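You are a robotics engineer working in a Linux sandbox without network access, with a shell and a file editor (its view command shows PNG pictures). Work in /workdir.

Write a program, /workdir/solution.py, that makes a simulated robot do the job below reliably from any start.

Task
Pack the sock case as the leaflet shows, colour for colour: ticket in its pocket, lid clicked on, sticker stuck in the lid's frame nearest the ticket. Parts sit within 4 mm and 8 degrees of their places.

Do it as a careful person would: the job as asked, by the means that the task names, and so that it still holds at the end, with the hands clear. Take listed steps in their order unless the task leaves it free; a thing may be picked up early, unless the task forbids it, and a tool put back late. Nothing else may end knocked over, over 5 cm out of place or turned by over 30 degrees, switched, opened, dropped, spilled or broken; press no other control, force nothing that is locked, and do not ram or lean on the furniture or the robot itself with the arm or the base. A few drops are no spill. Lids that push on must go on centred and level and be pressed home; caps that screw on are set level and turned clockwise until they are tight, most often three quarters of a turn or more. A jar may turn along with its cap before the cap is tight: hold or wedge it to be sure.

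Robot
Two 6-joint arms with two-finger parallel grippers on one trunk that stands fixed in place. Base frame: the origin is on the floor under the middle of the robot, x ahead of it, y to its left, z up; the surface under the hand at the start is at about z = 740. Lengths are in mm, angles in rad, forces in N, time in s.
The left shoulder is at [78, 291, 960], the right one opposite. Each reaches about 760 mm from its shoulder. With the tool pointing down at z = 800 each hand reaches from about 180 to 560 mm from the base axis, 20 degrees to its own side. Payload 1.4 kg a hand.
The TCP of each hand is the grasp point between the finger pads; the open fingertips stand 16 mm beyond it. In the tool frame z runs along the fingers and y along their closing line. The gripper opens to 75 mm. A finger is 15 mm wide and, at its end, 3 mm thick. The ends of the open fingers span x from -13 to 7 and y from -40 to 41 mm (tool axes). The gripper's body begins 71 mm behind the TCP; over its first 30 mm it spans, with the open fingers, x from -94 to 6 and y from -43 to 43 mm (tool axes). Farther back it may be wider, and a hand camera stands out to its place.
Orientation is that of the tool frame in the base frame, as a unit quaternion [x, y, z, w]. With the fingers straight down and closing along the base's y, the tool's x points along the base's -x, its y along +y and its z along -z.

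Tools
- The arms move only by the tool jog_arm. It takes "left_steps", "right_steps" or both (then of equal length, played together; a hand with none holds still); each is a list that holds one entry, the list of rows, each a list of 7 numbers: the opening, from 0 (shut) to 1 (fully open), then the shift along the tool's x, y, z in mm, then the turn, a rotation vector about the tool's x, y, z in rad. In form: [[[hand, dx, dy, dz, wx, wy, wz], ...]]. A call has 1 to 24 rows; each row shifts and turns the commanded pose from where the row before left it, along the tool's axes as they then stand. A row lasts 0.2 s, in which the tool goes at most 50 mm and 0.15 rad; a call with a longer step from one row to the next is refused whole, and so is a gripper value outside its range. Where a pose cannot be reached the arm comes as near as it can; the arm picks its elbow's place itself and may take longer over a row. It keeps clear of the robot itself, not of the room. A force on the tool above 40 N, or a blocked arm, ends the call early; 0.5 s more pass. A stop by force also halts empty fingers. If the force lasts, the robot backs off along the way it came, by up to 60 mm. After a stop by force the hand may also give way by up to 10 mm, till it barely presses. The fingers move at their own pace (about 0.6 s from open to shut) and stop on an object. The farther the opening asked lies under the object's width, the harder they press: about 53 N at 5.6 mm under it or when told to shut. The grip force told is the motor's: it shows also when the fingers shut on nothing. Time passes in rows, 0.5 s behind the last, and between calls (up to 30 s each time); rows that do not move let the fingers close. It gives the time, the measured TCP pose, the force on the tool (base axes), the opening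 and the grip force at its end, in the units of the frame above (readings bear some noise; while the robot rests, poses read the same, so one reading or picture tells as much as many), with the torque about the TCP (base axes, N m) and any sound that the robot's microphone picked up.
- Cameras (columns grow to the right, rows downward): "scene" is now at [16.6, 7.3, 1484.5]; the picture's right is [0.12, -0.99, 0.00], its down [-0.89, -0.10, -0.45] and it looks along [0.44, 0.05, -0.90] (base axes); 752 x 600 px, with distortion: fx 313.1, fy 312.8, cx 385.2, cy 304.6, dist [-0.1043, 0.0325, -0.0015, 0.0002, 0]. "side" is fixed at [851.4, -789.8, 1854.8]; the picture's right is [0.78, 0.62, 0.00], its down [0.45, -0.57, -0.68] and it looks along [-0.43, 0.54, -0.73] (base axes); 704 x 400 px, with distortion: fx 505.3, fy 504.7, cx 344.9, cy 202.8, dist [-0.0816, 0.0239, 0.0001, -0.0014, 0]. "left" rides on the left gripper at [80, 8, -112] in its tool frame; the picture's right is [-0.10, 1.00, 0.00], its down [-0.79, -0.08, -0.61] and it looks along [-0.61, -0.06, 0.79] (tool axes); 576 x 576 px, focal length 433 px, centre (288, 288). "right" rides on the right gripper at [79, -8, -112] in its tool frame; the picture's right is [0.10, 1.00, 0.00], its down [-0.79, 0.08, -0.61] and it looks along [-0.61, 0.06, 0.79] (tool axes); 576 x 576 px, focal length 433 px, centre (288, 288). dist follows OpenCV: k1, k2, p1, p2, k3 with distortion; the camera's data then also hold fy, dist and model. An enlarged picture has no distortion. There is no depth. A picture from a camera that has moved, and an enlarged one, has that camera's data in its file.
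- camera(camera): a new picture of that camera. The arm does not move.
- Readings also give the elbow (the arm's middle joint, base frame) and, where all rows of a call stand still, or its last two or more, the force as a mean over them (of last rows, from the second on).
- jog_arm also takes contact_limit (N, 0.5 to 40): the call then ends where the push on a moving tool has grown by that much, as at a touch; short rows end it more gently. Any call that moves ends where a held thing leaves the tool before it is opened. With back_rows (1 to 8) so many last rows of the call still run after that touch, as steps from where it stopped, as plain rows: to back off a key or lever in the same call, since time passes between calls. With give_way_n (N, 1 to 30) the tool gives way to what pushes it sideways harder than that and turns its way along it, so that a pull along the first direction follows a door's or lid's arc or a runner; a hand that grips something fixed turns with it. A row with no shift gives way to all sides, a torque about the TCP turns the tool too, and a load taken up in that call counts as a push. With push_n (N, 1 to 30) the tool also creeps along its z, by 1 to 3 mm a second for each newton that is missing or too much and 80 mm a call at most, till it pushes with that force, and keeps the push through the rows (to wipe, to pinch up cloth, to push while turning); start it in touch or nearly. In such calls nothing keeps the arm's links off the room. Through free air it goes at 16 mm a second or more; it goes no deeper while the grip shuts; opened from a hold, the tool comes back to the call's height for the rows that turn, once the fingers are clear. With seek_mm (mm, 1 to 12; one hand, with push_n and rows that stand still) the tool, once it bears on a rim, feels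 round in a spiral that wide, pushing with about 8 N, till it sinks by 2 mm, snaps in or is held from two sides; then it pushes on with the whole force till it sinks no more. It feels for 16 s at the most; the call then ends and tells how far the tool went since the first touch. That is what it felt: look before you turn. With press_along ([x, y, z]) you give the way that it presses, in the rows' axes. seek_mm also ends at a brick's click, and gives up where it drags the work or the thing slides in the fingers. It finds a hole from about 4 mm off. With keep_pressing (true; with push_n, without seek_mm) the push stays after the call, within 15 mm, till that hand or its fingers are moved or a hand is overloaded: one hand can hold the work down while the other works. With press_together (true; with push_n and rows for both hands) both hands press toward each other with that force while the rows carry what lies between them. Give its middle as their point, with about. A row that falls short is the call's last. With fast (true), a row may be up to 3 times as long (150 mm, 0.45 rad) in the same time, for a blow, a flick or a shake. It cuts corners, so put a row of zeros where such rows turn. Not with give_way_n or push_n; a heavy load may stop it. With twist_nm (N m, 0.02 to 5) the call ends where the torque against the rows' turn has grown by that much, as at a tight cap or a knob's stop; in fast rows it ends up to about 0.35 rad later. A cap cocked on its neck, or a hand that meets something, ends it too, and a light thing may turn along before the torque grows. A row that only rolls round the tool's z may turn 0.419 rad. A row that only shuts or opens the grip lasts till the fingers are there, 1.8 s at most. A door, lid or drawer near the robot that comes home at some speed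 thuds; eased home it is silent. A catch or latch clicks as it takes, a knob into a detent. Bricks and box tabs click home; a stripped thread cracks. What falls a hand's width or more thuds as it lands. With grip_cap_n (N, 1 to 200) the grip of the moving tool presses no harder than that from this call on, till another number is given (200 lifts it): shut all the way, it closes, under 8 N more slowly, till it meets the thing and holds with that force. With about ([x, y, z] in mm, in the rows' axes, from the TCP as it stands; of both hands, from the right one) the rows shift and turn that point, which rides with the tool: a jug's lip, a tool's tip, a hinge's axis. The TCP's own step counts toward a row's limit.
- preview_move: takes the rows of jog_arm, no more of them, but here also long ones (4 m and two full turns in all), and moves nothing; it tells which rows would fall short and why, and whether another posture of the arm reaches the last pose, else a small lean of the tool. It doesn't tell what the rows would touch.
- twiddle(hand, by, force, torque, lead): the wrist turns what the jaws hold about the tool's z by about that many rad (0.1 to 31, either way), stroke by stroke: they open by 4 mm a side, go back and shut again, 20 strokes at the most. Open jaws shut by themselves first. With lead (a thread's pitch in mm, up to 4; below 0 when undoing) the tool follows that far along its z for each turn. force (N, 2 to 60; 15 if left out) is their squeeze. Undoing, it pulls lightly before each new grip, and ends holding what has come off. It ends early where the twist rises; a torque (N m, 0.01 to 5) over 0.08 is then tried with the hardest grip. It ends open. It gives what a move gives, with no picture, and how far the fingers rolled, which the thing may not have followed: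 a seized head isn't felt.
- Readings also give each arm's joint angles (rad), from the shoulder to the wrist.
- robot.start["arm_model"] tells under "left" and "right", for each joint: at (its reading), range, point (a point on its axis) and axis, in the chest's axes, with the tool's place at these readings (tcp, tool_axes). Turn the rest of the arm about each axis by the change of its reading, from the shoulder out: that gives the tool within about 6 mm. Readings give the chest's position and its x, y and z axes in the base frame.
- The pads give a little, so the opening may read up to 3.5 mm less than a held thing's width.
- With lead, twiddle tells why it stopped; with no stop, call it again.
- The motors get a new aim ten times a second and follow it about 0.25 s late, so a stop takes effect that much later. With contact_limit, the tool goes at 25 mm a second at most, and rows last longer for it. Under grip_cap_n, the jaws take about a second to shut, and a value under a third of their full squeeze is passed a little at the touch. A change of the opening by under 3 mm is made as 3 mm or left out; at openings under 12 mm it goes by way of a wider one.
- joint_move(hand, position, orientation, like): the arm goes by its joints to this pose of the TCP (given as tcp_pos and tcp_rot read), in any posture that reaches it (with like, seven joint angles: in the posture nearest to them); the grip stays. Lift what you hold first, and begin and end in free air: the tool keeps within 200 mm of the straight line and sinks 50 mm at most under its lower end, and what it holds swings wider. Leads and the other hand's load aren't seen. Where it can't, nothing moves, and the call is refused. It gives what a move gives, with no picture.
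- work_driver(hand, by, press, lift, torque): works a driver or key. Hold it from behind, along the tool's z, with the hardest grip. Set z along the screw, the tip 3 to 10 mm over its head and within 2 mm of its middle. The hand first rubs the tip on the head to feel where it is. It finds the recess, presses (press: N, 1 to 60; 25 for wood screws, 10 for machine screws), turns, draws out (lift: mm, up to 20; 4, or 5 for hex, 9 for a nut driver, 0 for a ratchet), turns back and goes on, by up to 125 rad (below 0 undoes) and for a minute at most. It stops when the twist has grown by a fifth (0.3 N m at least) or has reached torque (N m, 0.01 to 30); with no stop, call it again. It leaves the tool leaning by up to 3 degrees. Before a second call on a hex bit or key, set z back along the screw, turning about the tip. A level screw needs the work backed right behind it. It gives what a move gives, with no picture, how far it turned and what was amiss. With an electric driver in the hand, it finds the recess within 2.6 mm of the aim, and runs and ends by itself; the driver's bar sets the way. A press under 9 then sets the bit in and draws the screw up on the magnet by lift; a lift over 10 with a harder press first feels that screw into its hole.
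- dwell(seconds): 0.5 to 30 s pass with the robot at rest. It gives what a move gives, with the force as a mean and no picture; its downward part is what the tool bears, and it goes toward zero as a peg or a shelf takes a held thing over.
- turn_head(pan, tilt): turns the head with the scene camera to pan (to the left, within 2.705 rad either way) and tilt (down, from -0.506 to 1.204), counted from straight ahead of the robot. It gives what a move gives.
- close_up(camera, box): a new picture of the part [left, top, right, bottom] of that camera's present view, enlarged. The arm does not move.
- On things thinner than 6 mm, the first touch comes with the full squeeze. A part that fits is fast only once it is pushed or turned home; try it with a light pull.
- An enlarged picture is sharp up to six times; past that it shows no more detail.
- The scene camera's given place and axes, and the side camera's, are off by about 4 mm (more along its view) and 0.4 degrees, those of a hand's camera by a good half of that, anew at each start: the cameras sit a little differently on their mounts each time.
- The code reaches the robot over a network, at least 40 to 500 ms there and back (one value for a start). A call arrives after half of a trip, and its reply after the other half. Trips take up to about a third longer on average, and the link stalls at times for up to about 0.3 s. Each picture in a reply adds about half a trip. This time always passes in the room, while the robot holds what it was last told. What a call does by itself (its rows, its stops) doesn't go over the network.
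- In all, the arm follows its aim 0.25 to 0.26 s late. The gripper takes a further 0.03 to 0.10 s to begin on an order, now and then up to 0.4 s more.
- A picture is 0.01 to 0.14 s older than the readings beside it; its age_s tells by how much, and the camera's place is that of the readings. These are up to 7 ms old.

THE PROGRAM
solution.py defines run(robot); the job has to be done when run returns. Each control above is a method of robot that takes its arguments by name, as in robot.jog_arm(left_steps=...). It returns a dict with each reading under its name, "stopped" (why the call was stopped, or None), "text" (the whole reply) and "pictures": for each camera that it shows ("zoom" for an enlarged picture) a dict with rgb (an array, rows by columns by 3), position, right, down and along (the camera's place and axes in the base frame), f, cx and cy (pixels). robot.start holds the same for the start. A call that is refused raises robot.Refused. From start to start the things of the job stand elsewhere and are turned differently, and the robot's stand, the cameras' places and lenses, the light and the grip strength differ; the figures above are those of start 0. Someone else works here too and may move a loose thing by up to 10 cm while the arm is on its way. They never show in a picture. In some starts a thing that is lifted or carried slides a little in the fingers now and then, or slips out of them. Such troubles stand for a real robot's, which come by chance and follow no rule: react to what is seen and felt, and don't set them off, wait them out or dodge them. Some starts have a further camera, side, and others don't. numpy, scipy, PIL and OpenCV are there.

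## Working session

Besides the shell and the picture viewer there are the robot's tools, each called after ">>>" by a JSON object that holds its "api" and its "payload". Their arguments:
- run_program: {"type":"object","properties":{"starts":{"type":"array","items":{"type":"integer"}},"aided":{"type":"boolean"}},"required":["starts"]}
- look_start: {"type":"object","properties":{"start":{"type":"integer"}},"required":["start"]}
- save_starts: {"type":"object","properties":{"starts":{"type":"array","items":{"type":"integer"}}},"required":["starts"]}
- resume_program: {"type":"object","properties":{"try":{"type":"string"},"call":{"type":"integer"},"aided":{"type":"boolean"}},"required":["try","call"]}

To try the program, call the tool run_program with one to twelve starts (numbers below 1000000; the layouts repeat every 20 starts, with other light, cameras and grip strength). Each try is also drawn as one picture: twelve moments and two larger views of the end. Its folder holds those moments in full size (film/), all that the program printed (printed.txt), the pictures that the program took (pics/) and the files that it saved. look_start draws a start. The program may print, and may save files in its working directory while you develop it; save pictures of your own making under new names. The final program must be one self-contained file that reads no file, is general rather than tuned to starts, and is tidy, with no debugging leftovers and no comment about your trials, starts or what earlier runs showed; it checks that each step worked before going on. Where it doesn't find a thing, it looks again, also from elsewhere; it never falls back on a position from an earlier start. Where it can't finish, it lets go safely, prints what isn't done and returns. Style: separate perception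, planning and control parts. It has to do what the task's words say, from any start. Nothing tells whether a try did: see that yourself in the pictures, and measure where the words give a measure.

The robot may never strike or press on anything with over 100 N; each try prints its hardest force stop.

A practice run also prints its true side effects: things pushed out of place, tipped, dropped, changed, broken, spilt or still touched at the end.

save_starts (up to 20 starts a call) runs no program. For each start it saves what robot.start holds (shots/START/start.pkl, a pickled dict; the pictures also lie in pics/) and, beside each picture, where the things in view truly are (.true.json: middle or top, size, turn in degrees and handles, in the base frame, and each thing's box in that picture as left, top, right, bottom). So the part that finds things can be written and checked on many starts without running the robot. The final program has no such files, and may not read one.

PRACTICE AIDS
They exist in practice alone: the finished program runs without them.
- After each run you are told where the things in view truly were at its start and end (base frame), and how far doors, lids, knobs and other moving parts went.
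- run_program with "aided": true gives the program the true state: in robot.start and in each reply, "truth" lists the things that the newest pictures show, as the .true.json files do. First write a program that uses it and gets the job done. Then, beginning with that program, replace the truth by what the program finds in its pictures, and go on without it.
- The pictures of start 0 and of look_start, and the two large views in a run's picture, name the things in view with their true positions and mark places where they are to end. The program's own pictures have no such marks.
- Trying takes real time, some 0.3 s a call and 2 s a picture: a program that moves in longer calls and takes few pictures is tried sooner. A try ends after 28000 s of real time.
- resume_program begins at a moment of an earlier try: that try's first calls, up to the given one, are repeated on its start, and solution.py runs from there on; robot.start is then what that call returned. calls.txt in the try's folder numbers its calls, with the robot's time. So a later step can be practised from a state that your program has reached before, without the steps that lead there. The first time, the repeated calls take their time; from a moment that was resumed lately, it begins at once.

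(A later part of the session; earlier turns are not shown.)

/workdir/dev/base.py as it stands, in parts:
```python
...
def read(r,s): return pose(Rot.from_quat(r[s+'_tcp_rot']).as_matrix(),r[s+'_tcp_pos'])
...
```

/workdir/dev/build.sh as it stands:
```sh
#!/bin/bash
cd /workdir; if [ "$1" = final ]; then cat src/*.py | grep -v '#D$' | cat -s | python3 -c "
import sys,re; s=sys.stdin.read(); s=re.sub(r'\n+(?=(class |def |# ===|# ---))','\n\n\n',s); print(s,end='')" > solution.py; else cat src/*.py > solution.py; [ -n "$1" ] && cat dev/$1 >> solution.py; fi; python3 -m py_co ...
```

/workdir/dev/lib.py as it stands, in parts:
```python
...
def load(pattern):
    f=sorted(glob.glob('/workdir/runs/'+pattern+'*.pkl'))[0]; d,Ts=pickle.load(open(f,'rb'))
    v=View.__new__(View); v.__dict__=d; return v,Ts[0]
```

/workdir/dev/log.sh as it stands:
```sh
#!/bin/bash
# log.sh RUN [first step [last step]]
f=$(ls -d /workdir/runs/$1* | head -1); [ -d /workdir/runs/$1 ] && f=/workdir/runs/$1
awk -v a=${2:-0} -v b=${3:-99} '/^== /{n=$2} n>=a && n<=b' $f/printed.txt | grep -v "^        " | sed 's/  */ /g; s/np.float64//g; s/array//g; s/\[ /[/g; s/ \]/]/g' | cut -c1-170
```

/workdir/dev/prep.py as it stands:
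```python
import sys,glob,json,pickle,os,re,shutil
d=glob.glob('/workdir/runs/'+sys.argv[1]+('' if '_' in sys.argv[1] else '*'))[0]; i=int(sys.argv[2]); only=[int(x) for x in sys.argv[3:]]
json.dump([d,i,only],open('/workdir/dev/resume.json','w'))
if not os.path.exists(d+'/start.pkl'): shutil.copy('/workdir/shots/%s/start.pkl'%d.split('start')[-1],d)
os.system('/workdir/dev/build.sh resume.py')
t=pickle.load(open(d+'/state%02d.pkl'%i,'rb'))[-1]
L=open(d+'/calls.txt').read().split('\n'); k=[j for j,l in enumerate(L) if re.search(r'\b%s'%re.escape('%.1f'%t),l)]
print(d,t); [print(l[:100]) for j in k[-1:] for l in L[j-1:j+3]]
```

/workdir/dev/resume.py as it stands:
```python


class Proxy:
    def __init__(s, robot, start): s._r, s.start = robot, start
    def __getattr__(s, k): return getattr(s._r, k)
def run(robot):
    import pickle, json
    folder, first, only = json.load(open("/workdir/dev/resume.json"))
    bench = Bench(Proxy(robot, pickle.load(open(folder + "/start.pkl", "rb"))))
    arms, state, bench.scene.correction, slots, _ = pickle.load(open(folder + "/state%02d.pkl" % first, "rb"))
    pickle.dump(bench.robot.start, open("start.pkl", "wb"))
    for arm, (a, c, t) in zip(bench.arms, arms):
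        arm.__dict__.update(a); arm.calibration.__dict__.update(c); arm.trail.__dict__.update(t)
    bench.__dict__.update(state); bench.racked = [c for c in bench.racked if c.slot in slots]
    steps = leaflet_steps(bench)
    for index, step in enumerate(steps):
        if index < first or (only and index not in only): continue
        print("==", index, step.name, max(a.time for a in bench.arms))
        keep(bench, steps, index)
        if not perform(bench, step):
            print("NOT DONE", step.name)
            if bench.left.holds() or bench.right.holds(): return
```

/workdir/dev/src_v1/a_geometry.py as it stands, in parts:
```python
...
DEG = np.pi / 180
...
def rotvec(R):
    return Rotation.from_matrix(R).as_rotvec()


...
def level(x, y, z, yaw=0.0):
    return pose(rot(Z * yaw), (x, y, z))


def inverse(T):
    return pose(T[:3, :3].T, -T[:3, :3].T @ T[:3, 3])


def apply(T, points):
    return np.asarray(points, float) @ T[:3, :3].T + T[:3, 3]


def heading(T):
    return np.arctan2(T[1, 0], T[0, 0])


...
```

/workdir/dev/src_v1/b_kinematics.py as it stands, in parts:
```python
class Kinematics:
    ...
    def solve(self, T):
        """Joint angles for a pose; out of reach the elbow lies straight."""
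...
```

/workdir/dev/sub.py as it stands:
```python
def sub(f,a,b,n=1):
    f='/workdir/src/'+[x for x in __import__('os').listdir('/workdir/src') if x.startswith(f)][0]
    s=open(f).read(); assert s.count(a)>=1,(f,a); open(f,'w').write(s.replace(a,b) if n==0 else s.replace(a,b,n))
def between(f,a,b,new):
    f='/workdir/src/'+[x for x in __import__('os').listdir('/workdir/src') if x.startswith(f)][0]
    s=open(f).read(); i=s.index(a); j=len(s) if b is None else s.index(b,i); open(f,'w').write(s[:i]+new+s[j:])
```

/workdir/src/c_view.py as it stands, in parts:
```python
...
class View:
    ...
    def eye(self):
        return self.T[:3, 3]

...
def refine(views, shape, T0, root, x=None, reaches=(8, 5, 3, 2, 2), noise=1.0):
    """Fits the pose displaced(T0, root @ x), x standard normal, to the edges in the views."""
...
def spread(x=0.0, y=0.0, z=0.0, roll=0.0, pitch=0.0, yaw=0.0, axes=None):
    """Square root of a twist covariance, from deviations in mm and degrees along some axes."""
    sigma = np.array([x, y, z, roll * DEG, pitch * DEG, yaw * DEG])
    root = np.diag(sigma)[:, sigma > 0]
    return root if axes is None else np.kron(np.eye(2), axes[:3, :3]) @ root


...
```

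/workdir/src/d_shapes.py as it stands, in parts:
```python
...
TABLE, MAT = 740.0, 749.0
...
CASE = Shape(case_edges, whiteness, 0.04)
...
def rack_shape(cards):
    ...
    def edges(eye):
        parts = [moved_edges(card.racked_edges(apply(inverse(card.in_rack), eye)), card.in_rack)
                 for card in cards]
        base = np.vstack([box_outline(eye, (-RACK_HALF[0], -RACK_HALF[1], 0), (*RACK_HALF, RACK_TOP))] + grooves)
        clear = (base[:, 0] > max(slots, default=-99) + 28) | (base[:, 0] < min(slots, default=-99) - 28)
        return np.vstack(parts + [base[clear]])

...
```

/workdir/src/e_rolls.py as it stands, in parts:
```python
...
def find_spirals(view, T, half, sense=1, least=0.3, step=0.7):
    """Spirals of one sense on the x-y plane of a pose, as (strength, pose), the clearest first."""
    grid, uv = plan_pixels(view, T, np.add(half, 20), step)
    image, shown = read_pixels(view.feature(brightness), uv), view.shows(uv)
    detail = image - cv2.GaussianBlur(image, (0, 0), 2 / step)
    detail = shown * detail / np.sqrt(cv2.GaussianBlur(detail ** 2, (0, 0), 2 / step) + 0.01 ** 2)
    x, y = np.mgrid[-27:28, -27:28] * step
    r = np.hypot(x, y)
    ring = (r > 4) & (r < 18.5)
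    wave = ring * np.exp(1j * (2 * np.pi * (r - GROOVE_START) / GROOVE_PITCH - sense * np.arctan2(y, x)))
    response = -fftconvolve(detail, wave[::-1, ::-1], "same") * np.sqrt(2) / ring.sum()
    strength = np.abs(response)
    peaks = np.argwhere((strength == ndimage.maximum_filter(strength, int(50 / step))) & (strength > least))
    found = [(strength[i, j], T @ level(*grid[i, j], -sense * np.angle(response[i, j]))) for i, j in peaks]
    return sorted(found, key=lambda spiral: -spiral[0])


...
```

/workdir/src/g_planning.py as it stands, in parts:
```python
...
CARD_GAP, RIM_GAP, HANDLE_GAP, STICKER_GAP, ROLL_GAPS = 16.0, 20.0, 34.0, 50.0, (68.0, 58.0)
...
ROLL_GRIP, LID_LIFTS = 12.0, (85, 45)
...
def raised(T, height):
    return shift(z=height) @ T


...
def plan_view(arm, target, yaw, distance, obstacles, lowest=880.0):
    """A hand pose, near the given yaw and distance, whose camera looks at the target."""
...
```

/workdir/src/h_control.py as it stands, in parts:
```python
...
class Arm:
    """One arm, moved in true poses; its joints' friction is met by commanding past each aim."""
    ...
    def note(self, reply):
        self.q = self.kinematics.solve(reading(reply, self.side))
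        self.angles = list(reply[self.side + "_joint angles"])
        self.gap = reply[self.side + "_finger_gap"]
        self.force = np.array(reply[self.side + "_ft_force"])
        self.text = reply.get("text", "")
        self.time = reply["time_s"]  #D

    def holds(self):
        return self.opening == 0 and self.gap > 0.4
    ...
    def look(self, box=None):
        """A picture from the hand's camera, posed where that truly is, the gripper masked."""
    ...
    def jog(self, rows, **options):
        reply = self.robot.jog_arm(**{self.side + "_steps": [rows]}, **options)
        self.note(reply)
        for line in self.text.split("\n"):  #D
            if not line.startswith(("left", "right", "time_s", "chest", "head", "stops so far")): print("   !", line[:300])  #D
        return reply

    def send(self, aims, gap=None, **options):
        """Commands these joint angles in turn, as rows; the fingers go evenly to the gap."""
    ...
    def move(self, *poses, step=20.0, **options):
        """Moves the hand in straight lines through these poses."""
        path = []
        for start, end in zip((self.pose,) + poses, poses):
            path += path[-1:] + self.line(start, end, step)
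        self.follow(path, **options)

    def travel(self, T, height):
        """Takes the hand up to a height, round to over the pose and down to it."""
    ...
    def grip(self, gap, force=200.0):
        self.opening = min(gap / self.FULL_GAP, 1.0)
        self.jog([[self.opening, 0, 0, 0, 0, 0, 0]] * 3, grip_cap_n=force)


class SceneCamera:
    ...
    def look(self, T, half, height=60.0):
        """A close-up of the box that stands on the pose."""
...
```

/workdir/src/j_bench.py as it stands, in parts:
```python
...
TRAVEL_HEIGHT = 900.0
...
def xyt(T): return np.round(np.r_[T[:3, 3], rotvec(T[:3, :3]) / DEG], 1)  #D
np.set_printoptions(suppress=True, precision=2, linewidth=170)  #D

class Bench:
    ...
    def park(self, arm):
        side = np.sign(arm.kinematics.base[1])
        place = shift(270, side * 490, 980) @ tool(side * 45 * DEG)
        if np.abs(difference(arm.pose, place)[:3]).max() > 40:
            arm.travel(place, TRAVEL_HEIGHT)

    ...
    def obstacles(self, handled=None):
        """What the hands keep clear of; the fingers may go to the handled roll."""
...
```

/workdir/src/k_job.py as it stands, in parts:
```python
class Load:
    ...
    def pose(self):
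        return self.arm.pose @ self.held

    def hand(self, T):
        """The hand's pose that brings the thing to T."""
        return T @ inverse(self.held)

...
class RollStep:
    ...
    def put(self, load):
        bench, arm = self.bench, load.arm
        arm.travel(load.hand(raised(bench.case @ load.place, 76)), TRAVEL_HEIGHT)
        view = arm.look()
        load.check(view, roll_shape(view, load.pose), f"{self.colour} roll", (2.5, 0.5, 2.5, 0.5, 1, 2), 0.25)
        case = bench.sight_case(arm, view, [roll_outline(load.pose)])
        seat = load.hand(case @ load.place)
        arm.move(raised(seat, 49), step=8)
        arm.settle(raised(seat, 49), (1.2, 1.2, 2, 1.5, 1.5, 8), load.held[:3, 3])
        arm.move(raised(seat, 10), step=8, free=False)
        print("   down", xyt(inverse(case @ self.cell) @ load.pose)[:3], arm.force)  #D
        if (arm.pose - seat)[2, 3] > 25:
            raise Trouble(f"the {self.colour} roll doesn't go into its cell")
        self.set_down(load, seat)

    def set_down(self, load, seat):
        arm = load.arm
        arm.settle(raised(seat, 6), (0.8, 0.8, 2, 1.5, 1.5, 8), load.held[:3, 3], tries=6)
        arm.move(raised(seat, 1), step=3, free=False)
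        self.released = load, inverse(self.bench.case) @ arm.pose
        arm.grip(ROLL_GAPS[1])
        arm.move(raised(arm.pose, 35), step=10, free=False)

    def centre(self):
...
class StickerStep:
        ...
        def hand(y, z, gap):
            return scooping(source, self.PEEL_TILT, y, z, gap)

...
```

View /workdir/view/a.png

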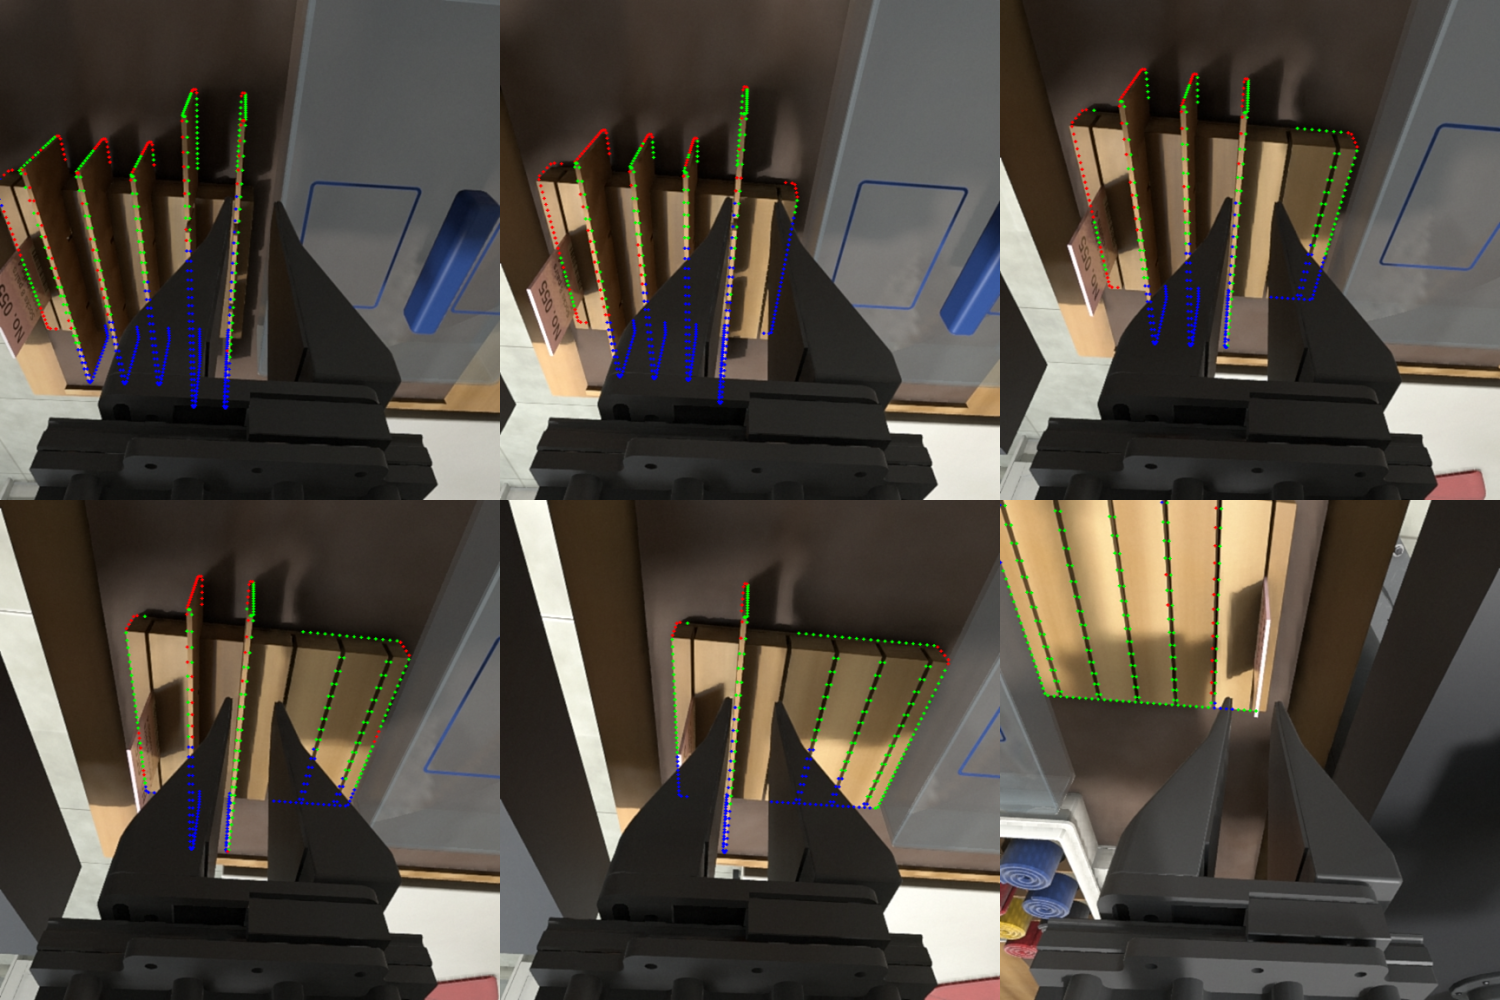

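```bash
cd /workdir/dev; python3 - <<'E'
from sub import *
sub('d_','(base[:, 0] > max(slots, default=-99) + 28) | (base[:, 0] < min(slots, default=-99) - 28)','(base[:, 0] > max(slots, default=-np.inf) + 28) | (base[:, 0] < min(slots, default=0) - 28)')
E
./log.sh 020 6 17 | grep -v "find case\|rolls \[" | cut -c1-120 | head -150
```

```text
== 6 a teal roll in its cell 472.0
 plan teal roll left 1.0 pitch 15
 sight teal roll 0.77 82 [5.6 2.2 -4.1 0.2 -0.8 0.1]
 settle 0 [1. 0.7 0.6 0. 0.1 0.3]
 settle 0 [-0.7 -0.7 0.2 0. 0.1 0.4]
 gap 45.8 [1.9 0.7 0.6 -0. -0.1 -0.4]
 held 0.85 88 [-0.5 -0.3 1.2 -0.2 -0.8 -1.] | 89 [-0.5 -0.3 1.1 -0.4 -1.2 -1.7]
 sight case 0.77 62 [0.7 0.3 -0.4 0.2 -0.1 0.1]
 settle 2 [-0.4 -0. -0.5 0. 0.2 -0.6]
 down [1.2 1. 12.4] [0.7 0.1 2.2]
 settle 2 [-0.2 -0.4 -0.9 -0.2 0.3 0.3]
 cell [((0.71), ([2.8, 2.1]), 'teal')]
 settle 1 [1.6 -1.3 1.1 -0.1 0.2 0.7]
 settle 2 [-0.4 0. -1.8 0. -0.5 0.1]
 gap 45.8 [2.7 -0.5 1.3 0. 1.1 -0.2]
 settle 5 [0.7 0.1 -0.3 0. 0.6 -0.4]
 cell [((0.7), ([-2.1, -0.7]), 'teal')]
== 7 a white roll in its cell 562.3
 plan white roll left 1.0 pitch 20
 sight white roll 0.45 48 [3.1 -2.2 -1.8 -0.1 -0.1 0.]
 settle 0 [2.5 -0.7 1. 0.2 -0.1 0.1]
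 settle 2 [0.3 -0.3 0.5 -0.2 0.5 -0.6]
 gap 45.8 [-1. 0.2 -1. 0.3 -0.7 0.6]
 held 0.61 60 [-1.2 0.7 -1.8 -0.8 -1.2 -0.3] | 57 [-1.3 0.8 -2. -1. -1.3 -0.7]
 sight case 0.8 36 [-0.3 -1.2 0.8 -0.2 0. -0.]
 settle 0 [-0.3 -0. 1.1 -0.3 -0.1 -0.3]
 down [1.1 -0.7 15.4] [1.5 0. 1.9]
 settle 6 [-1.4 1.6 -1. 0. -0.4 0.2]
 cell [((0.76), ([-0.7, -1.4]), 'white')]
== 8 a white roll in its cell 617.0
 plan white roll left 1.0 pitch 30
 sight white roll 0.49 48 [4.2 -0.6 -4.2 0. -0.8 0.2]
 settle 0 [2.3 -1.7 1.6 0.1 0.1 -0.5]
 settle 1 [0.5 -0.9 -0.3 0.3 0.4 -0.3]
 gap 45.8 [-0.2 0.7 0.6 -0.2 -0.3 0.3]
 held 0.54 56 [0.5 0.5 1. 0.5 -0.7 0.4] | 57 [0.6 0.7 1. 1.1 -0.8 1.]
 sight case 0.95 41 [-0.2 0.3 -0.1 0. 0.1 0.1]
 settle 1 [-0.3 -1. 1.1 -0.1 0. 0.3]
 down [0.9 0.1 12.2] [0.1 -0.1 2.3]
 settle 4 [-0.6 0.7 -0.4 -0.4 -0.7 0.4]
 cell [((0.73), ([-1.4, 2.8]), 'white')]
 settle 2 [-0.9 -0.5 -1.4 0.3 0.1 0.7]
 settle 2 [-0.7 0.5 -0.2 0.3 0.2 -0.3]
 gap 45.8 [2.8 -1.2 2.3 0.1 -0.2 0.3]
 settle 5 [0.3 0.2 0.9 0.2 -0.3 0.1]
 cell [((0.75), ([-1.4, 0.7]), 'white')]
== 9 a teal roll in its cell 715.1
 plan teal roll left 0.98 pitch 35
 sight teal roll 0.77 69 [-2.7 -5.4 -6.1 -0.2 0.4 0.]
 settle 0 [-0. -0.3 0.1 -0.1 -0.1 0.5]
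 settle 0 [0.3 0.1 0.3 0.2 0. -0.2]
 gap 45.8 [0. -1.1 0.7 0.2 -0.1 0.7]
 held 0.8 78 [0. -0.2 2.3 -0.6 -0.1 0.4] | 78 [0. -0.1 2.4 -0.6 -0.1 0.4]
 sight case 0.88 37 [1.4 -0.2 0.8 -0. -0.1 0.4]
 settle 0 [0.6 1.1 0.4 0.1 0.1 -0.1]
 down [2.4 -0.6 13.5] [0.1 -0.8 1.8]
 settle 2 [0.2 -0.1 0.1 -0.2 -0.1 0.3]
 cell [((0.78), ([0.7, 3.5]), 'teal')]
 settle 2 [-0.6 -1.1 -1.8 -0. -0. 0.5]
 settle 2 [-0.6 -0.8 -1.1 -0.3 -0.1 -0.6]
 gap 45.8 [3.7 -0.5 4.6 0.6 0.4 0.6]
 settle 4 [0.5 0.1 1.3 -0.1 -0.3 -0.2]
 cell [((0.77), ([0. , 2.1]), 'teal')]
== 10 a red roll in its cell 810.7
 plan red roll left 0.96 pitch 5
 sight red roll 0.68 72 [5.6 1.8 -4.4 0.3 -0.6 -0.1]
 settle 0 [1.2 -0.4 -0.3 -0.1 0.2 0.1]
 settle 1 [-1.3 0.3 -1.2 -0.1 -0.4 -0.2]
 gap 46.4 [1.7 0.1 1.4 -0.1 0.5 0.4]
 held 0.69 70 [0.6 -0.3 0.2 -0.1 -0.1 0.2] | 73 [1. 0.2 0.6 1.7 -0.5 2.6]
 sight case 0.94 100 [0.8 1.4 -0.5 0.3 0.1 0.1]
 settle 3 [-0.3 -1. 0.1 0. -0. 0.3]
 down [0.5 -1. 9.5] [1. -0.1 1.8]
 settle 1 [0.6 0.3 -0.3 0.1 -0.1 0.2]
 cell [((0.72), ([4.2, 2.1]), 'red')]
 settle 0 [-1.4 -0.9 -3.8 0.1 -0.5 0.2]
 settle 1 [-0.5 -0.3 -1.5 -0.2 -0.8 0.3]
 gap 46.1 [-2.2 0.2 1.5 0.1 0.1 -0.3]
 settle 5 [0.8 -0.5 0.2 0.4 0.3 -0.7]
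 cell [((0.74), ([-2.1, -0.]), 'red')]
== 11 a yellow roll in its cell 899.1
 plan yellow roll left 0.79 pitch 15
 sight yellow roll 0.72 76 [-3. 1.7 -4.6 0.1 0.6 0.]
 settle 0 [0.5 -0.3 2.1 -0.3 0.1 0.]
 settle 0 [0.5 0.3 1.8 -0.4 0.4 0.]
 gap 45.8 [-0.6 -0.5 -1.4 0.4 -0.4 -0.1]
 held 0.8 79 [-0.2 0.6 -0.6 0.5 0.6 -0.7] | 72 [-1. 0.2 -0.1 -1.4 1.4 3.1]
 sight case 0.95 92 [0.4 -0.1 -0.6 0.3 -0. 0.1]
 settle 1 [0. -0.2 1.8 -0.2 -0.4 -0.1]
 down [1.7 -0.4 9.4] [-0.2 -0.2 2.3]
 settle 6 [0.7 -0.2 2. -0.4 -0.7 0.]
 cell [((0.72), ([5.6, -2.8]), 'yellow')]
 settle 1 [-1.3 -1. -0.8 -0.1 -0.1 0.3]
 settle 0 [-0.9 -0.9 1.1 0.1 -0. 0.2]
 gap 45.4 [1.4 1.6 -0. -0.1 -0. -0.4]
 settle 1 [-0.5 -0.8 1.1 -0.1 0. -0.]
 cell [((0.7), ([-1.4, 2.1]), 'yellow')]
== 12 a red roll in its cell 985.0
 plan red roll left 0.79 pitch 15
 sight red roll 0.71 75 [0.3 4.4 -5. 0.4 -0.2 0.]
 settle 0 [0.8 -1. 0.4 0.3 0.1 -0.1]
 settle 0 [0.6 -1.3 0.7 0. 0. 0.]
 gap 46.4 [0.6 0.8 -0.2 0.1 0.1 -0.2]
 held 0.81 79 [0.1 -0.8 1.2 -0.3 -0.3 -0.7] | 78 [0.2 -1. 1.1 -0.8 -0.9 -2.]
 sight case 0.94 59 [1.8 -0.6 0.7 -0.1 -0.2 0.2]
 settle 0 [-0. 0.2 -0.4 -0. 0.2 -0.1]
 down [-0.3 -0.4 11.5] [0.7 0. 1.6]
 settle 2 [0.2 -0.1 0.8 -0.3 0.3 0.3]
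 cell [((0.74), ([2.1, 1.4]), 'red')]
== 13 a yellow roll in its cell 1030.6
 plan yellow roll left 0.83 pitch 40
 sight yellow roll 0.74 60 [2.5 -1.1 -6.6 -0.3 -0.3 0.2]
 settle 0 [0.5 -1.4 0.4 0.3 -0.2 0.1]
 settle 0 [0.4 -1. -0.9 0. 0.4 0.1]
 gap 46.1 [-0.4 -0.5 0.8 0.2 -0.4 0.2]
 held 0.79 79 [0.2 -0.4 1.4 0.5 0.3 0.1] | 82 [-3.7 6. -4. -3.5 -1.7 -0.6]
 sight case 0.89 25 [-0.8 0.1 -0.2 0. 0.2 0.2]
 settle 0 [0.4 0.3 1. 0. -0. -0.]
 down [0. -0.6 10.9] [0.1 0.2 2.2]
 settle 1 [-0. 0.1 -1.4 -0.2 -0.2 -0.2]
 cell [((0.75), ([-0.7, 2.1]), 'yellow')]
== 14 a black roll in its cell 1076.9
 plan black roll left 1.0 pitch 5
 sight black roll 0.69 73 [-1.5 2.4 -2.9 0.3 0.2 0.]
 settle 0 [-0.9 -0.2 0.8 0.3 0.4 0.4]
 settle 0 [0.1 -0.7 -0.7 0.1 -0. 0.8]
 gap 46.1 [0.1 0.6 1. 0.2 0. -0.8]
 held 0.66 63 [0.3 0.1 0.6 0.2 0. 0.1] | 67 [1.4 -3.8 -8.2 1.2 3. 3.6]
 sight case 0.87 128 [-0.6 1.3 -1.6 0.4 0.3 0.1]
 settle 2 [-1.1 0. -1. 0.2 0.4 -0.5]
 down [-0.1 -0.6 9.] [1.6 1.1 2.]
 settle 1 [-0.2 0.8 -0.3 0.2 0.2 -0.3]
 cell [((0.69), ([2.8, 1.4]), 'black')]
 settle 1 [0.2 0.6 0.1 0.2 0. -0.3]
 settle 6 [-0. -0.5 0.6 -0. -0. -0.1]
 gap 45.8 [0.1 0.2 -0.5 0. 0. 0.2]
 settle 3 [-0. -0.1 -0.2 0.1 -0.1 -0.1]
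 cell [((0.69), ([1.4, -0.]), 'black')]
== 15 a black roll in its cell 1164.3
 plan black roll left 1.0 pitch 5
 sight black roll 0.68 72 [-4.8 -0.2 -2.8 -0. 0.4 0.]
 settle 0 [-0.7 0.4 0.1 -0.1 -0. -0.1]
 settle 0 [-0. -0.1 0.3 -0. 0.1 -0.1]
 gap 46.4 [0.5 0.9 1.1 -0.2 0.1 -0.]
 held 0.78 75 [-0.3 0.2 1.6 -0.2 -0.1 0.4] | 78 [-0.3 0.2 1.7 -0.9 -0.1 1.3]
 sight case 0.94 33 [-0.6 -1.6 -0.2 -0.1 0.1 0.2]
 settle 2 [0.9 -0.1 0.4 -0. -0.2 -0.]
 down [1.8 -1.7 11.9] [1.7 0.5 1.1]
 settle 2 [0.3 -0.1 -1. -0.5 -0.1 -0.5]
 cell [((0.71), ([4.2, -2.8]), 'black')]
```

```bash
cd /workdir/dev; python3 - <<'E'
from sub import *
sub('h_','''        self.time = reply["time_s"]  #D
''','''        self.time = reply["time_s"]  #D
        Arm.truth = reply.get("truth")  #D
''')
sub('j_','np.set_printoptions(','''def tr(label, load, case):  #D
    things = Arm.truth["things"] if isinstance(Arm.truth, dict) else Arm.truth  #D
    mine = inverse(case @ load.place) @ load.pose; R = load.place[:3, :3]; out = ""  #D
    if things:  #D
        divs = [t for t in things if "divider" in t["name"] and t["centre"][1] > case[1, 3] - 100]  #D
        if len(divs) == 5: tr.case = np.r_[np.mean([t["centre"][:2] for t in divs], 0), MAT]  #D
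        t = min(things, key=lambda t: np.linalg.norm(np.array(t["centre"]) - load.pose[:3, 3]))  #D
        if hasattr(tr, "case"): out = (np.array(t["centre"]) - tr.case - load.place[:3, 3] - R @ mine[:3, 3], t["tilt"])  #D
    print("   TR", label, np.round(R @ mine[:3, 3], 1), np.round(R @ rotvec(mine[:3, :3]) / DEG, 1), "truth-belief", out)  #D
np.set_printoptions(''')
sub('k_','''        seat = load.hand(case @ load.place)
        arm.move(raised(seat, 49), step=8)''','''        seat = load.hand(case @ load.place)
        self.seen = case; print("   yaw", round(heading(arm.pose) / DEG)); arm.jog([[arm.opening, 0, 0, 0, 0, 0, 0]], grip_cap_n=ROLL_GRIP); tr("hover", load, case)  #D
        arm.move(raised(seat, 49), step=8)''')
sub('k_','''        print("   down", xyt(inverse(case @ self.cell) @ load.pose)[:3], arm.force)  #D
''','''        tr("down", load, case)  #D
''')
sub('k_','''        arm.move(raised(seat, 1), step=3, free=False)
        self.released = load, inverse(self.bench.case) @ arm.pose
        arm.grip(ROLL_GAPS[1])
        arm.move(raised(arm.pose, 35), step=10, free=False)
''','''        tr("settled", load, self.seen)  #D
        arm.jog([[arm.opening, 0, 0, 0, 0, 0, 0]] * 5); tr("waited", load, self.seen)  #D
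        arm.move(raised(seat, 1), step=3, free=False)
        tr("set", load, self.seen)  #D
        self.released = load, inverse(self.bench.case) @ arm.pose
        arm.grip(ROLL_GAPS[1])
        tr("open", load, self.seen)  #D
        arm.move(raised(arm.pose, 35), step=10, free=False)
        tr("up", load, self.seen)  #D
''')
sub('e_','''    found = [(strength[i, j], T @ level(*grid[i, j], -sense * np.angle(response[i, j]))) for i, j in peaks]
''','''    found = []
    for i, j in peaks:
        cap = np.maximum(strength - 0.85 * strength[i, j], 0) * (np.linalg.norm(grid - grid[i, j], axis=-1) < 3)
        middle = np.tensordot(cap, grid, 2) / cap.sum()
        found.append((strength[i, j], T @ level(*middle, -sense * np.angle(response[i, j]))))
''')
E
python3 prep.py 019 6 6 7 8 9 10 11 12
```

```text
/workdir/runs/019_start0 472.0
208 470.7 s jog_arm
209 472.0 s jog_arm
210 472.4 s close_up
211 473.5 s close_up
```

>>> {"api": "resume_program", "payload": {"try": "019_start0", "call": 211, "aided": true}}

```text
start 0: the program ran to its end; ended at 1252 s after 371 calls; force stops 0; side effects: none; picture: runs/021_start0/film.png
truly, at the start (base frame, mm): long divider middle [346.0, -310.0, 774.0], turned -90.0 degrees; long divider middle [321.0, -310.0, 774.0], turned -90.0 degrees; short divider middle [296.0, -310.0, 774.0], turned -90.0 degrees; short divider middle [271.0, -310.0, 774.0], turned -90.0 degrees; short divider middle [246.0, -310.0, 774.0], turned -90.0 degrees; pink ticket middle [221.0, -310.0, 786.0], turned -90.0 degrees; teal rolled face cloth middle [297.0, 288.0, 782.0], turned -4.0 degrees; white rolled face cloth middle [447.0, 164.0, 782.0], turned -164.0 degrees; white rolled face cloth middle [499.0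, 368.0, 782.0], turned 179.0 degrees; teal rolled face cloth middle [321.0, 367.0, 782.0], turned -179.0 degrees; red sock roll middle [415.0, 246.0, 782.0], turned 98.0 degrees; yellow sock roll middle [540.0, 285.0, 782.0], turned 10.0 degrees; red sock roll middle [415.0, 410.0, 782.0], turned -168.0 degrees; yellow sock roll middle [415.0, 328.0, 782.0], turned -121.0 degrees; black sock roll middle [258.0, 81.0, 782.0], turned 27.0 degrees; black sock roll middle [302.0, 176.0, 782.0], turned -7.0 degrees
truly, at the end (base frame, mm): long divider middle [487.0, -10.0, 774.0], turned 90.0 degrees; long divider middle [428.0, -10.0, 774.0], turned 90.0 degrees; short divider middle [457.0, 47.0, 774.0], turned 0.0 degrees; short divider middle [457.0, -10.0, 774.0], turned 1.0 degrees; short divider middle [457.0, -68.0, 774.0], turned 1.0 degrees; pink ticket middle [224.0, -310.0, 786.0], turned -90.0 degrees; teal rolled face cloth middle [514.0, -96.0, 786.0], turned -6.0 degrees; white rolled face cloth middle [514.0, 19.0, 786.0], turned 152.0 degrees; white rolled face cloth middle [517.0, -38.0, 786.0], turned 106.0 degrees; teal rolled face cloth middle [515.0, 77.0, 786.0], turned 140.0 degrees; red sock roll middle [457.0, -39.0, 786.0], turned 69.0 degrees; yellow sock roll middle [458.0, 22.0, 786.0], turned -34.0 degrees; red sock roll middle [457.0, 78.0, 786.0], turned 146.0 degrees; yellow sock roll middle [415.0, 328.0, 782.0], turned -121.0 degrees; black sock roll middle [258.0, 81.0, 782.0], turned 27.0 degrees; black sock roll middle [302.0, 176.0, 782.0], turned -7.0 degrees
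ettle 0 [-0.9 -0.5 -0.1  0.1 -0.1  0.3]
     settle 0 [ 0.9 -1.2  0.1  0.2 -0.1 -0.2]
   gap 46.4 [ 0.1  1.3  0.5 -0.4  0.   0.1]
   held 0.78 77 [ 0.1 -0.1  1.4 -0.  -0.1 -0.1] | 76 [ 0.1 -0.1  1.5 -0.1 -0.2 -0.3]
   sight case 0.95 61 [ 2.6 -0.2  0.8 -0.  -0.2  0.3]
   yaw 135
   TR hover [ 0.1  2.3 75.7] [ 0.6  0.5 -0.4] truth-belief (array([0.14, 0.88, 3.32]), 1)
     settle 2 [-0.3 -0.5  1.8 -0.1 -0.  -0.1]
   TR down [ 4.1 -1.8 18.9] [-0.6 -0.8  0.5] truth-belief (array([0.66, 0.96, 5.07]), 1)
     settle 5 [-0.5  0.3 -1.5 -0.  -0.1 -0.8]
   TR settled [ 0.5 -0.3  7.5] [0.  0.1 0.8] truth-belief (array([1.25, 1.54, 4.49]), 1)
   TR waited [ 1.  -0.2  7.5] [0.  0.1 0.8] truth-belief (array([1.85, 1.44, 4.49]), 1)
   TR set [ 3.  -2.3  4.3] [-0.5 -0.5  0.1] truth-belief (array([1.76, 1.52, 4.67]), 0)
   TR open [ 3.3 -2.4  3.2] [-0.4 -0.6  0.1] truth-belief (array([-0.45,  1.55, -2.24]), 0)
   TR up [ 4.8 -3.5 40.3] [-0.6 -0.8  0.1] truth-belief (array([ -2.04,   2.74, -39.3 ]), 0)
  find case [457.3  -5.7 749.    0.    0.    0.2] 0.87
  cell [(np.float64(0.71), array([ 3.3, -1.9]), 'red')]
     settle 2 [ 1.  -1.6  1.5  0.1  0.3  0.5]
     settle 2 [-0.9 -0.4 -0.5 -0.  -0.1  0. ]
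   gap 46.4 [ 0.8 -0.4  0.5  0.   0.1 -0. ]
         [-2.   2.9 -1.4  0.2  0.3  0.2] [ -1. -62.  66. -48.   7.  11.] [ 9.  -6.7 -0.6]
         [-1.7  0.5 -0.9  0.1  0.1  0.4] [  1. -49.  39.  -7.   2.   9.] [ 6.4 -5.  -1.6]
         [-0.7  1.5 -0.9  0.2  0.1  0.5] [ -3. -44.  40.  -3.   6.   7.] [ 4.3 -2.5 -0.7]
         [ 0.9  0.1 -0.9 -0.2 -0.2  0.7] [ -2. -42.  41.  -8.   5.  10.] [ 4.5 -3.2 -0.9]
         [-0.7  1.7  1.1 -0.   0.2  0.9] [ -1.  -5.  41. -27.   6.  12.] [-3.7  2.7  1.1]
         [ 0.5 -1.7  0.3 -0.4 -0.2  0.8] [  1. -52.  38.  -7.   4.   7.] [ 1.9 -1.1 -0.4]
         [-0.9  1.8 -2.8 -0.   0.3  1.1] [ -3. -47.  26. -35.   7.   5.] [-1.1  1.3 -2.1]
     settle 6 [-0.9  1.8 -2.8 -0.   0.3  1.1]
   TR settled [-0.1 -2.  12.5] [-0.5 -0.7 -1. ] truth-belief (array([ 1.92,  3.2 , -3.47]), 1)
   TR waited [-0.  -2.3 12.8] [-0.5 -0.7 -1. ] truth-belief (array([ 1.81,  3.51, -2.77]), 1)
   TR set [-0.3 -1.1  5.3] [-0.7 -0.6  0.2] truth-belief (array([ 1.09,  2.32, -3.28]), 2)
   TR open [-0.1 -1.   5.4] [-0.8 -0.5  0.2] truth-belief (array([-0.09,  1.18, -4.37]), 0)
   TR up [ 0.3 -1.1 39.4] [-0.5 -0.2  0.2] truth-belief (array([ -0.47,   1.31, -38.4 ]), 0)
  find case [457.3  -5.7 749.    0.    0.    0.2] 0.88
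  cell [(np.float64(0.73), array([ 0.9, -0.8]), 'red')]
```

```bash
cd /workdir; dev/log.sh 021 | grep "==\|TR\|cell\|yaw\|plan\|Work" | grep -v "TR up" | sed 's/truth-belief//' | cut -c1-110
```

```text
== 6 a teal roll in its cell 472.0
 plan teal roll left 1.0 pitch 15
 yaw 150
 TR hover [-1. -6.5 81.8] [0. -0.1 -1.8]  (([0.77, 1.86, 3.24]), 0)
 TR down [1.2 1. 15.7] [0.1 -0.4 0.]  (([2.64, 2.4 , 4.34]), 1)
 TR settled [0.4 -0.3 6.4] [-0. -0.1 -0.4]  (([2.83, 3.69, 4.65]), 0)
 TR waited [0. -0.2 6.] [-0. 0. -0.4]  (([3.19, 3.57, 4.96]), 0)
 TR set [0.3 0.8 -0.4] [0.4 -0. 0.2]  (([2.91, 3.58, 4.42]), 0)
 TR open [0.1 1.8 -1.8] [0.7 -0.1 0.3]  (([3.09, 2.58, 2.81]), 0)
 cell [((0.71), ([3. , 3.3]), 'teal')]
 TR settled [0.5 -3. 4.1] [0.3 -0.2 0.4]  (([0.7 , 2.18, 1.92]), 2)
 TR waited [0.8 -3.1 4.9] [0.3 -0.4 0.4]  (([0.43, 2.3 , 1.11]), 2)
 TR set [3.4 -3.7 4.5] [0.4 -1.1 0.1]  (([0.78, 1.86, 3.53]), 2)
 TR open [4.9 -4.4 4.8] [0.2 -1.4 0.1]  (([0.33, 1.76, -3.79]), 0)
 cell [((0.7), ([5. , -3.9]), 'teal')]
 TR settled [-2. -0.7 9.9] [0.4 -1.1 0.2]  (([1.22, 1.12, -2.89]), 0)
 TR waited [-1.8 -0.8 10.2] [0.4 -1.1 0.2]  (([1.01, 1.22, -3.19]), 0)
 TR set [-1.6 -0.1 6.3] [0.6 -1.3 0.2]  (([1.78, 0.5 , -1.32]), 1)
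 TR open [-1.7 0.1 6.] [0.9 -1.3 0.3]  (([1.93, 0.31, -5.04]), 0)
 cell [((0.69), ([0.3, -1.4]), 'teal')]
== 7 a white roll in its cell 618.5
 plan white roll left 1.0 pitch 20
 yaw 120
 TR hover [2.2 0.1 75.7] [1. 0.2 -0.1]  (([0.03, 2.28, 3.28]), 0)
 TR down [0.6 0.4 14.7] [-0.1 -0.3 0.1]  (([0.57, -0.04, 4.33]), 1)
 TR settled [0.6 -0.2 7.2] [-0.3 -0. 0.2]  (([0.6 , -0.45, 2.83]), 1)
 TR waited [0.5 -0. 7.2] [-0.3 -0. 0.2]  (([0.7 , -0.55, 3.83]), 1)
 TR set [1.2 -1.1 2.9] [-0.2 -0.3 -0.]  (([1.02, 0.5 , 4.1]), 2)
 TR open [1.4 -0.8 2.7] [-0.2 -0.4 -0.3]  (([0.83, -0.79, -1.7]), 0)
 cell [((0.76), ([2.1, -3.1]), 'white')]
 TR settled [-3.6 4.7 6.7] [0.1 0.5 0.6]  (([2.83, -4.29, 1.33]), 0)
 TR waited [-3.8 4.9 6.3] [0.2 0.4 0.6]  (([3. , -4.46, 1.73]), 0)
 TR set [-4.1 4. 1.] [0.1 0.8 0.9]  (([3.3 , -3.57, 1.04]), 0)
 TR open [-4. 3.9 1.] [0.1 0.8 0.9]  (([3.2 , -3.47, 0.05]), 0)
 cell [((0.75), ([-1.5, -1.]), 'white')]
== 8 a white roll in its cell 733.2
 plan white roll left 1.0 pitch 30
 yaw 120
 TR hover [-1.2 -2.8 76.6] [1. 0.1 -0.3]  (([-0.6 , 2.16, 4.38]), 1)
 TR down [2.9 -0.4 14.] [-0.3 -0.4 -0.2]  (([1.31, 3.84, 3.97]), 1)
 TR settled [0.7 0.2 6.7] [-0. -0.1 -0.1]  (([1.45, 4.22, 4.29]), 0)
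 TR waited [0.2 0.6 5.8] [0.1 0. -0.1]  (([2.01, 3.77, 4.2]), 0)
 TR set [0.2 0.5 2.1] [0.1 -0.1 -0.1]  (([1.98, 3.91, 3.87]), 0)
 TR open [-0.2 0.8 0.6] [0.1 0.1 -0.1]  (([2.42, 3.61, 0.39]), 0)
 cell [((0.73), ([1.8, 3.2]), 'white')]
 TR settled [0. -3.7 9.4] [-0. -0.4 0.2]  (([1.19, 5.86, -2.42]), 1)
 TR waited [0.1 -3.9 9.9] [-0. -0.4 0.2]  (([2.08, 5.07, -2.92]), 1)
 TR set [0.2 -4.4 4.1] [0. -0.6 0.4]  (([1.96, 5.57, -1.15]), 1)
 TR open [0.1 -4.5 3.9] [0. -0.6 0.4]  (([2.07, 5.67, -2.85]), 0)
 cell [((0.75), ([2. , 0.1]), 'white')]
== 9 a teal roll in its cell 827.6
 plan teal roll left 0.98 pitch 35
 yaw 121
 TR hover [-2.6 -0.4 71.4] [-0.2 1.8 0.8]  (([-1.19, 2.58, 4.6]), 2)
 TR down [1.3 -1.8 16.1] [-0.3 -0.4 -0.1]  (([1.87, 3.97, 5.87]), 0)
 TR settled [0.5 0.2 5.5] [0.3 0.2 -0.2]  (([0.68, 2.97, 4.45]), 1)
 TR waited [0.5 0.2 6.] [0.3 0.2 -0.2]  (([0.68, 2.97, 3.95]), 1)
 TR set [1. -0.8 3.] [-0.2 0. -0.4]  (([1.18, 3.99, 3.99]), 1)
 TR open [0.8 -1.1 2.1] [-0.3 -0.2 -0.4]  (([1.41, 4.32, -1.05]), 0)
 cell [((0.81), ([2. , 2.1]), 'teal')]
 TR settled [0.2 -3.3 10.4] [-0.3 -0.6 -0.6]  (([2. , 5.53, -3.37]), 0)
 TR waited [0.2 -3.6 10.8] [-0.4 -0.7 -0.6]  (([1.95, 5.75, -3.78]), 0)
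 TR set [-0.1 -4.5 6.1] [-0.7 -0.6 -0.4]  (([3.34, 5.71, -2.12]), 0)
 TR open [-0.7 -4.2 3.7] [-0.7 -0.6 -0.2]  (([2.88, 5.38, -2.74]), 0)
 cell [((0.79), ([3. , 0.4]), 'teal')]
 TR settled [-3.3 -5.2 13.7] [-0.6 -0.5 -0.8]  (([2.47, 6.38, -7.7]), 1)
 TR waited [-3.5 -5.3 13.8] [-0.6 -0.5 -0.8]  (([2.67, 6.48, -7.8]), 1)
 TR set [-3.8 -4.6 8.5] [-0.4 -0.6 -0.7]  (([2.99, 5.78, -6.51]), 1)
 TR open [-3. -5.1 7.9] [-0.6 -0.7 -0.5]  (([2.2 , 6.33, -6.94]), 0)
 cell [((0.79), ([-0.5, 0.2]), 'teal')]
== 10 a red roll in its cell 994.8
 plan red roll left 0.96 pitch 5
 yaw 150
 TR hover [0.1 -4.9 80.9] [-0.4 -0.2 -0.3]  (([0.15, 1.15, 3.15]), 1)
 TR down [1.8 0.3 10.8] [-0. 0.1 0.1]  (([3.4 , 3.89, 4.23]), 1)
 TR settled [-0.1 0.7 4.7] [0.2 0.6 -0.]  (([3.3 , 4.47, 4.33]), 1)
 TR waited [-0.3 0.7 4.4] [0.2 0.7 -0.]  (([3.55, 4.46, 3.64]), 1)
 TR set [0.5 0.3 1.2] [0.2 0.1 -0.1]  (([2.73, 3.95, 2.78]), 1)
 TR open [-0.4 0.7 0.5] [0.2 -0.1 -0.1]  (([3.57, 4.55, 0.45]), 0)
 cell [((0.73), ([3.8, 3.3]), 'red')]
 TR settled [-1.6 -3.4 6.5] [0. -0.3 -0.4]  (([0.78, 5.63, 0.46]), 1)
 TR waited [-1.9 -3.4 6.8] [0. -0.3 -0.4]  (([1.08, 5.63, 0.16]), 1)
 TR set [-0.6 -4. 4.3] [0. -0.8 -0.1]  (([0.8 , 5.19, -0.29]), 1)
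 TR open [-0.6 -4.4 4.4] [-0. -0.8 0.1]  (([0.79, 5.57, -3.39]), 0)
 cell [((0.75), ([0.8, -0.2]), 'red')]
== 11 a yellow roll in its cell 1091.8
 plan yellow roll left 0.79 pitch 15
 yaw 135
 TR hover [-0.5 -0.6 74.3] [0.3 0.3 -0.7]  (([-0.33, 0.82, 3.72]), 1)
 TR down [0.7 -0.4 13.] [-0.1 -0.5 -0.2]  (([1.55, 2.59, 3.99]), 1)
 TR settled [-0.6 0.8 5.1] [0.2 -0.1 -0.2]  (([1.84, 2.42, 3.87]), 0)
 TR waited [-0.5 0.6 5.2] [0.3 -0.2 -0.2]  (([1.71, 2.56, 3.77]), 0)
 TR set [0.3 1.5 2.3] [0.1 0. 0.]  (([0.86, 1.65, 3.68]), 0)
 TR open [0.2 1.6 2.2] [0.2 0.1 0.]  (([1.02, 1.64, -1.21]), 0)
 cell [((0.69), ([1.1, 1.7]), 'yellow')]
== 12 a red roll in its cell 1146.3
 plan red roll left 0.79 pitch 15
 yaw 135
 TR hover [0.1 2.3 75.7] [0.6 0.5 -0.4]  (([0.14, 0.88, 3.32]), 1)
 TR down [4.1 -1.8 18.9] [-0.6 -0.8 0.5]  (([0.66, 0.96, 5.07]), 1)
 TR settled [0.5 -0.3 7.5] [0. 0.1 0.8]  (([1.25, 1.54, 4.49]), 1)
 TR waited [1. -0.2 7.5] [0. 0.1 0.8]  (([1.85, 1.44, 4.49]), 1)
 TR set [3. -2.3 4.3] [-0.5 -0.5 0.1]  (([1.76, 1.52, 4.67]), 0)
 TR open [3.3 -2.4 3.2] [-0.4 -0.6 0.1]  (([-0.45, 1.55, -2.24]), 0)
 cell [((0.71), ([3.3, -1.9]), 'red')]
 TR settled [-0.1 -2. 12.5] [-0.5 -0.7 -1.]  (([1.92, 3.2 , -3.47]), 1)
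 TR waited [-0. -2.3 12.8] [-0.5 -0.7 -1.]  (([1.81, 3.51, -2.77]), 1)
 TR set [-0.3 -1.1 5.3] [-0.7 -0.6 0.2]  (([1.09, 2.32, -3.28]), 2)
 TR open [-0.1 -1. 5.4] [-0.8 -0.5 0.2]  (([-0.09, 1.18, -4.37]), 0)
 cell [((0.73), ([0.9, -0.8]), 'red')]
```

```bash
cd /workdir/dev; cat > x1.py <<'E'

exec(open('/workdir/dev/resume.py').read().split('    steps = leaflet')[0] + '    return bench\n')
restore = run
def run(robot):
    bench = restore(robot)
    for arm, yaw in ((bench.left, -40), (bench.right, 40)):
        T = plan_view(arm, apply(bench.case, (0, 0, 30)), yaw * DEG, 260, bench.obstacles())
        arm.travel(T, TRAVEL_HEIGHT)
        last = [bench.case]; q0 = arm.q.copy(); c0 = arm.kinematics.solve(arm.command)
        r = np.linalg.norm((bench.case[:3, 3] - arm.kinematics.base)[:2]); t = np.cross(Z, bench.case[:3, 3] - arm.kinematics.base) / r
        def m(label):
            view = arm.look()
            f = refine([view], CASE, bench.case, spread(4, 4, 0.5, 0.1, 0.1, 0.5), reaches=(14, 10, 6, 4, 3, 2, 2))
            d = f.T[:3, 3] - bench.case[:3, 3]
            print("%-14s cmd %6.1f read %6.1f play %5.2f radial %5.2f share %.2f" % (label, (arm.kinematics.solve(arm.command) - c0)[0] * 1e3, (arm.q - q0)[0] * 1e3, -d @ t / r * 1e3, d @ np.cross(t, Z), f.share))
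        def go(d, rows):
            c = arm.kinematics.solve(arm.command)
            arm.send([c + np.eye(6)[0] * d * 1e-3 * (k + 1) / rows for k in range(rows)] + [c + np.eye(6)[0] * d * 1e-3] * 3)
        m("travel")
        for s in (1, -1):
            for k in range(7): go(s * 4.5, 1); m("step %d" % s)
        for rows in (24, 10, 4, 1):
            for s in (1, -1): go(s * 35, rows); m("35 in %d %d" % (rows, s))
        go(35, 24); m("slow +")
        for dz in (-30, 30):
            c = arm.kinematics.solve(arm.command); P = arm.command
            arm.send([arm.kinematics.solve(raised(P, dz * min(k + 1, 4) / 4)) for k in range(7)]); m("z %d" % dz)
        bench.park(arm)
E
./build.sh x1.py
```

```text
(no output)
```

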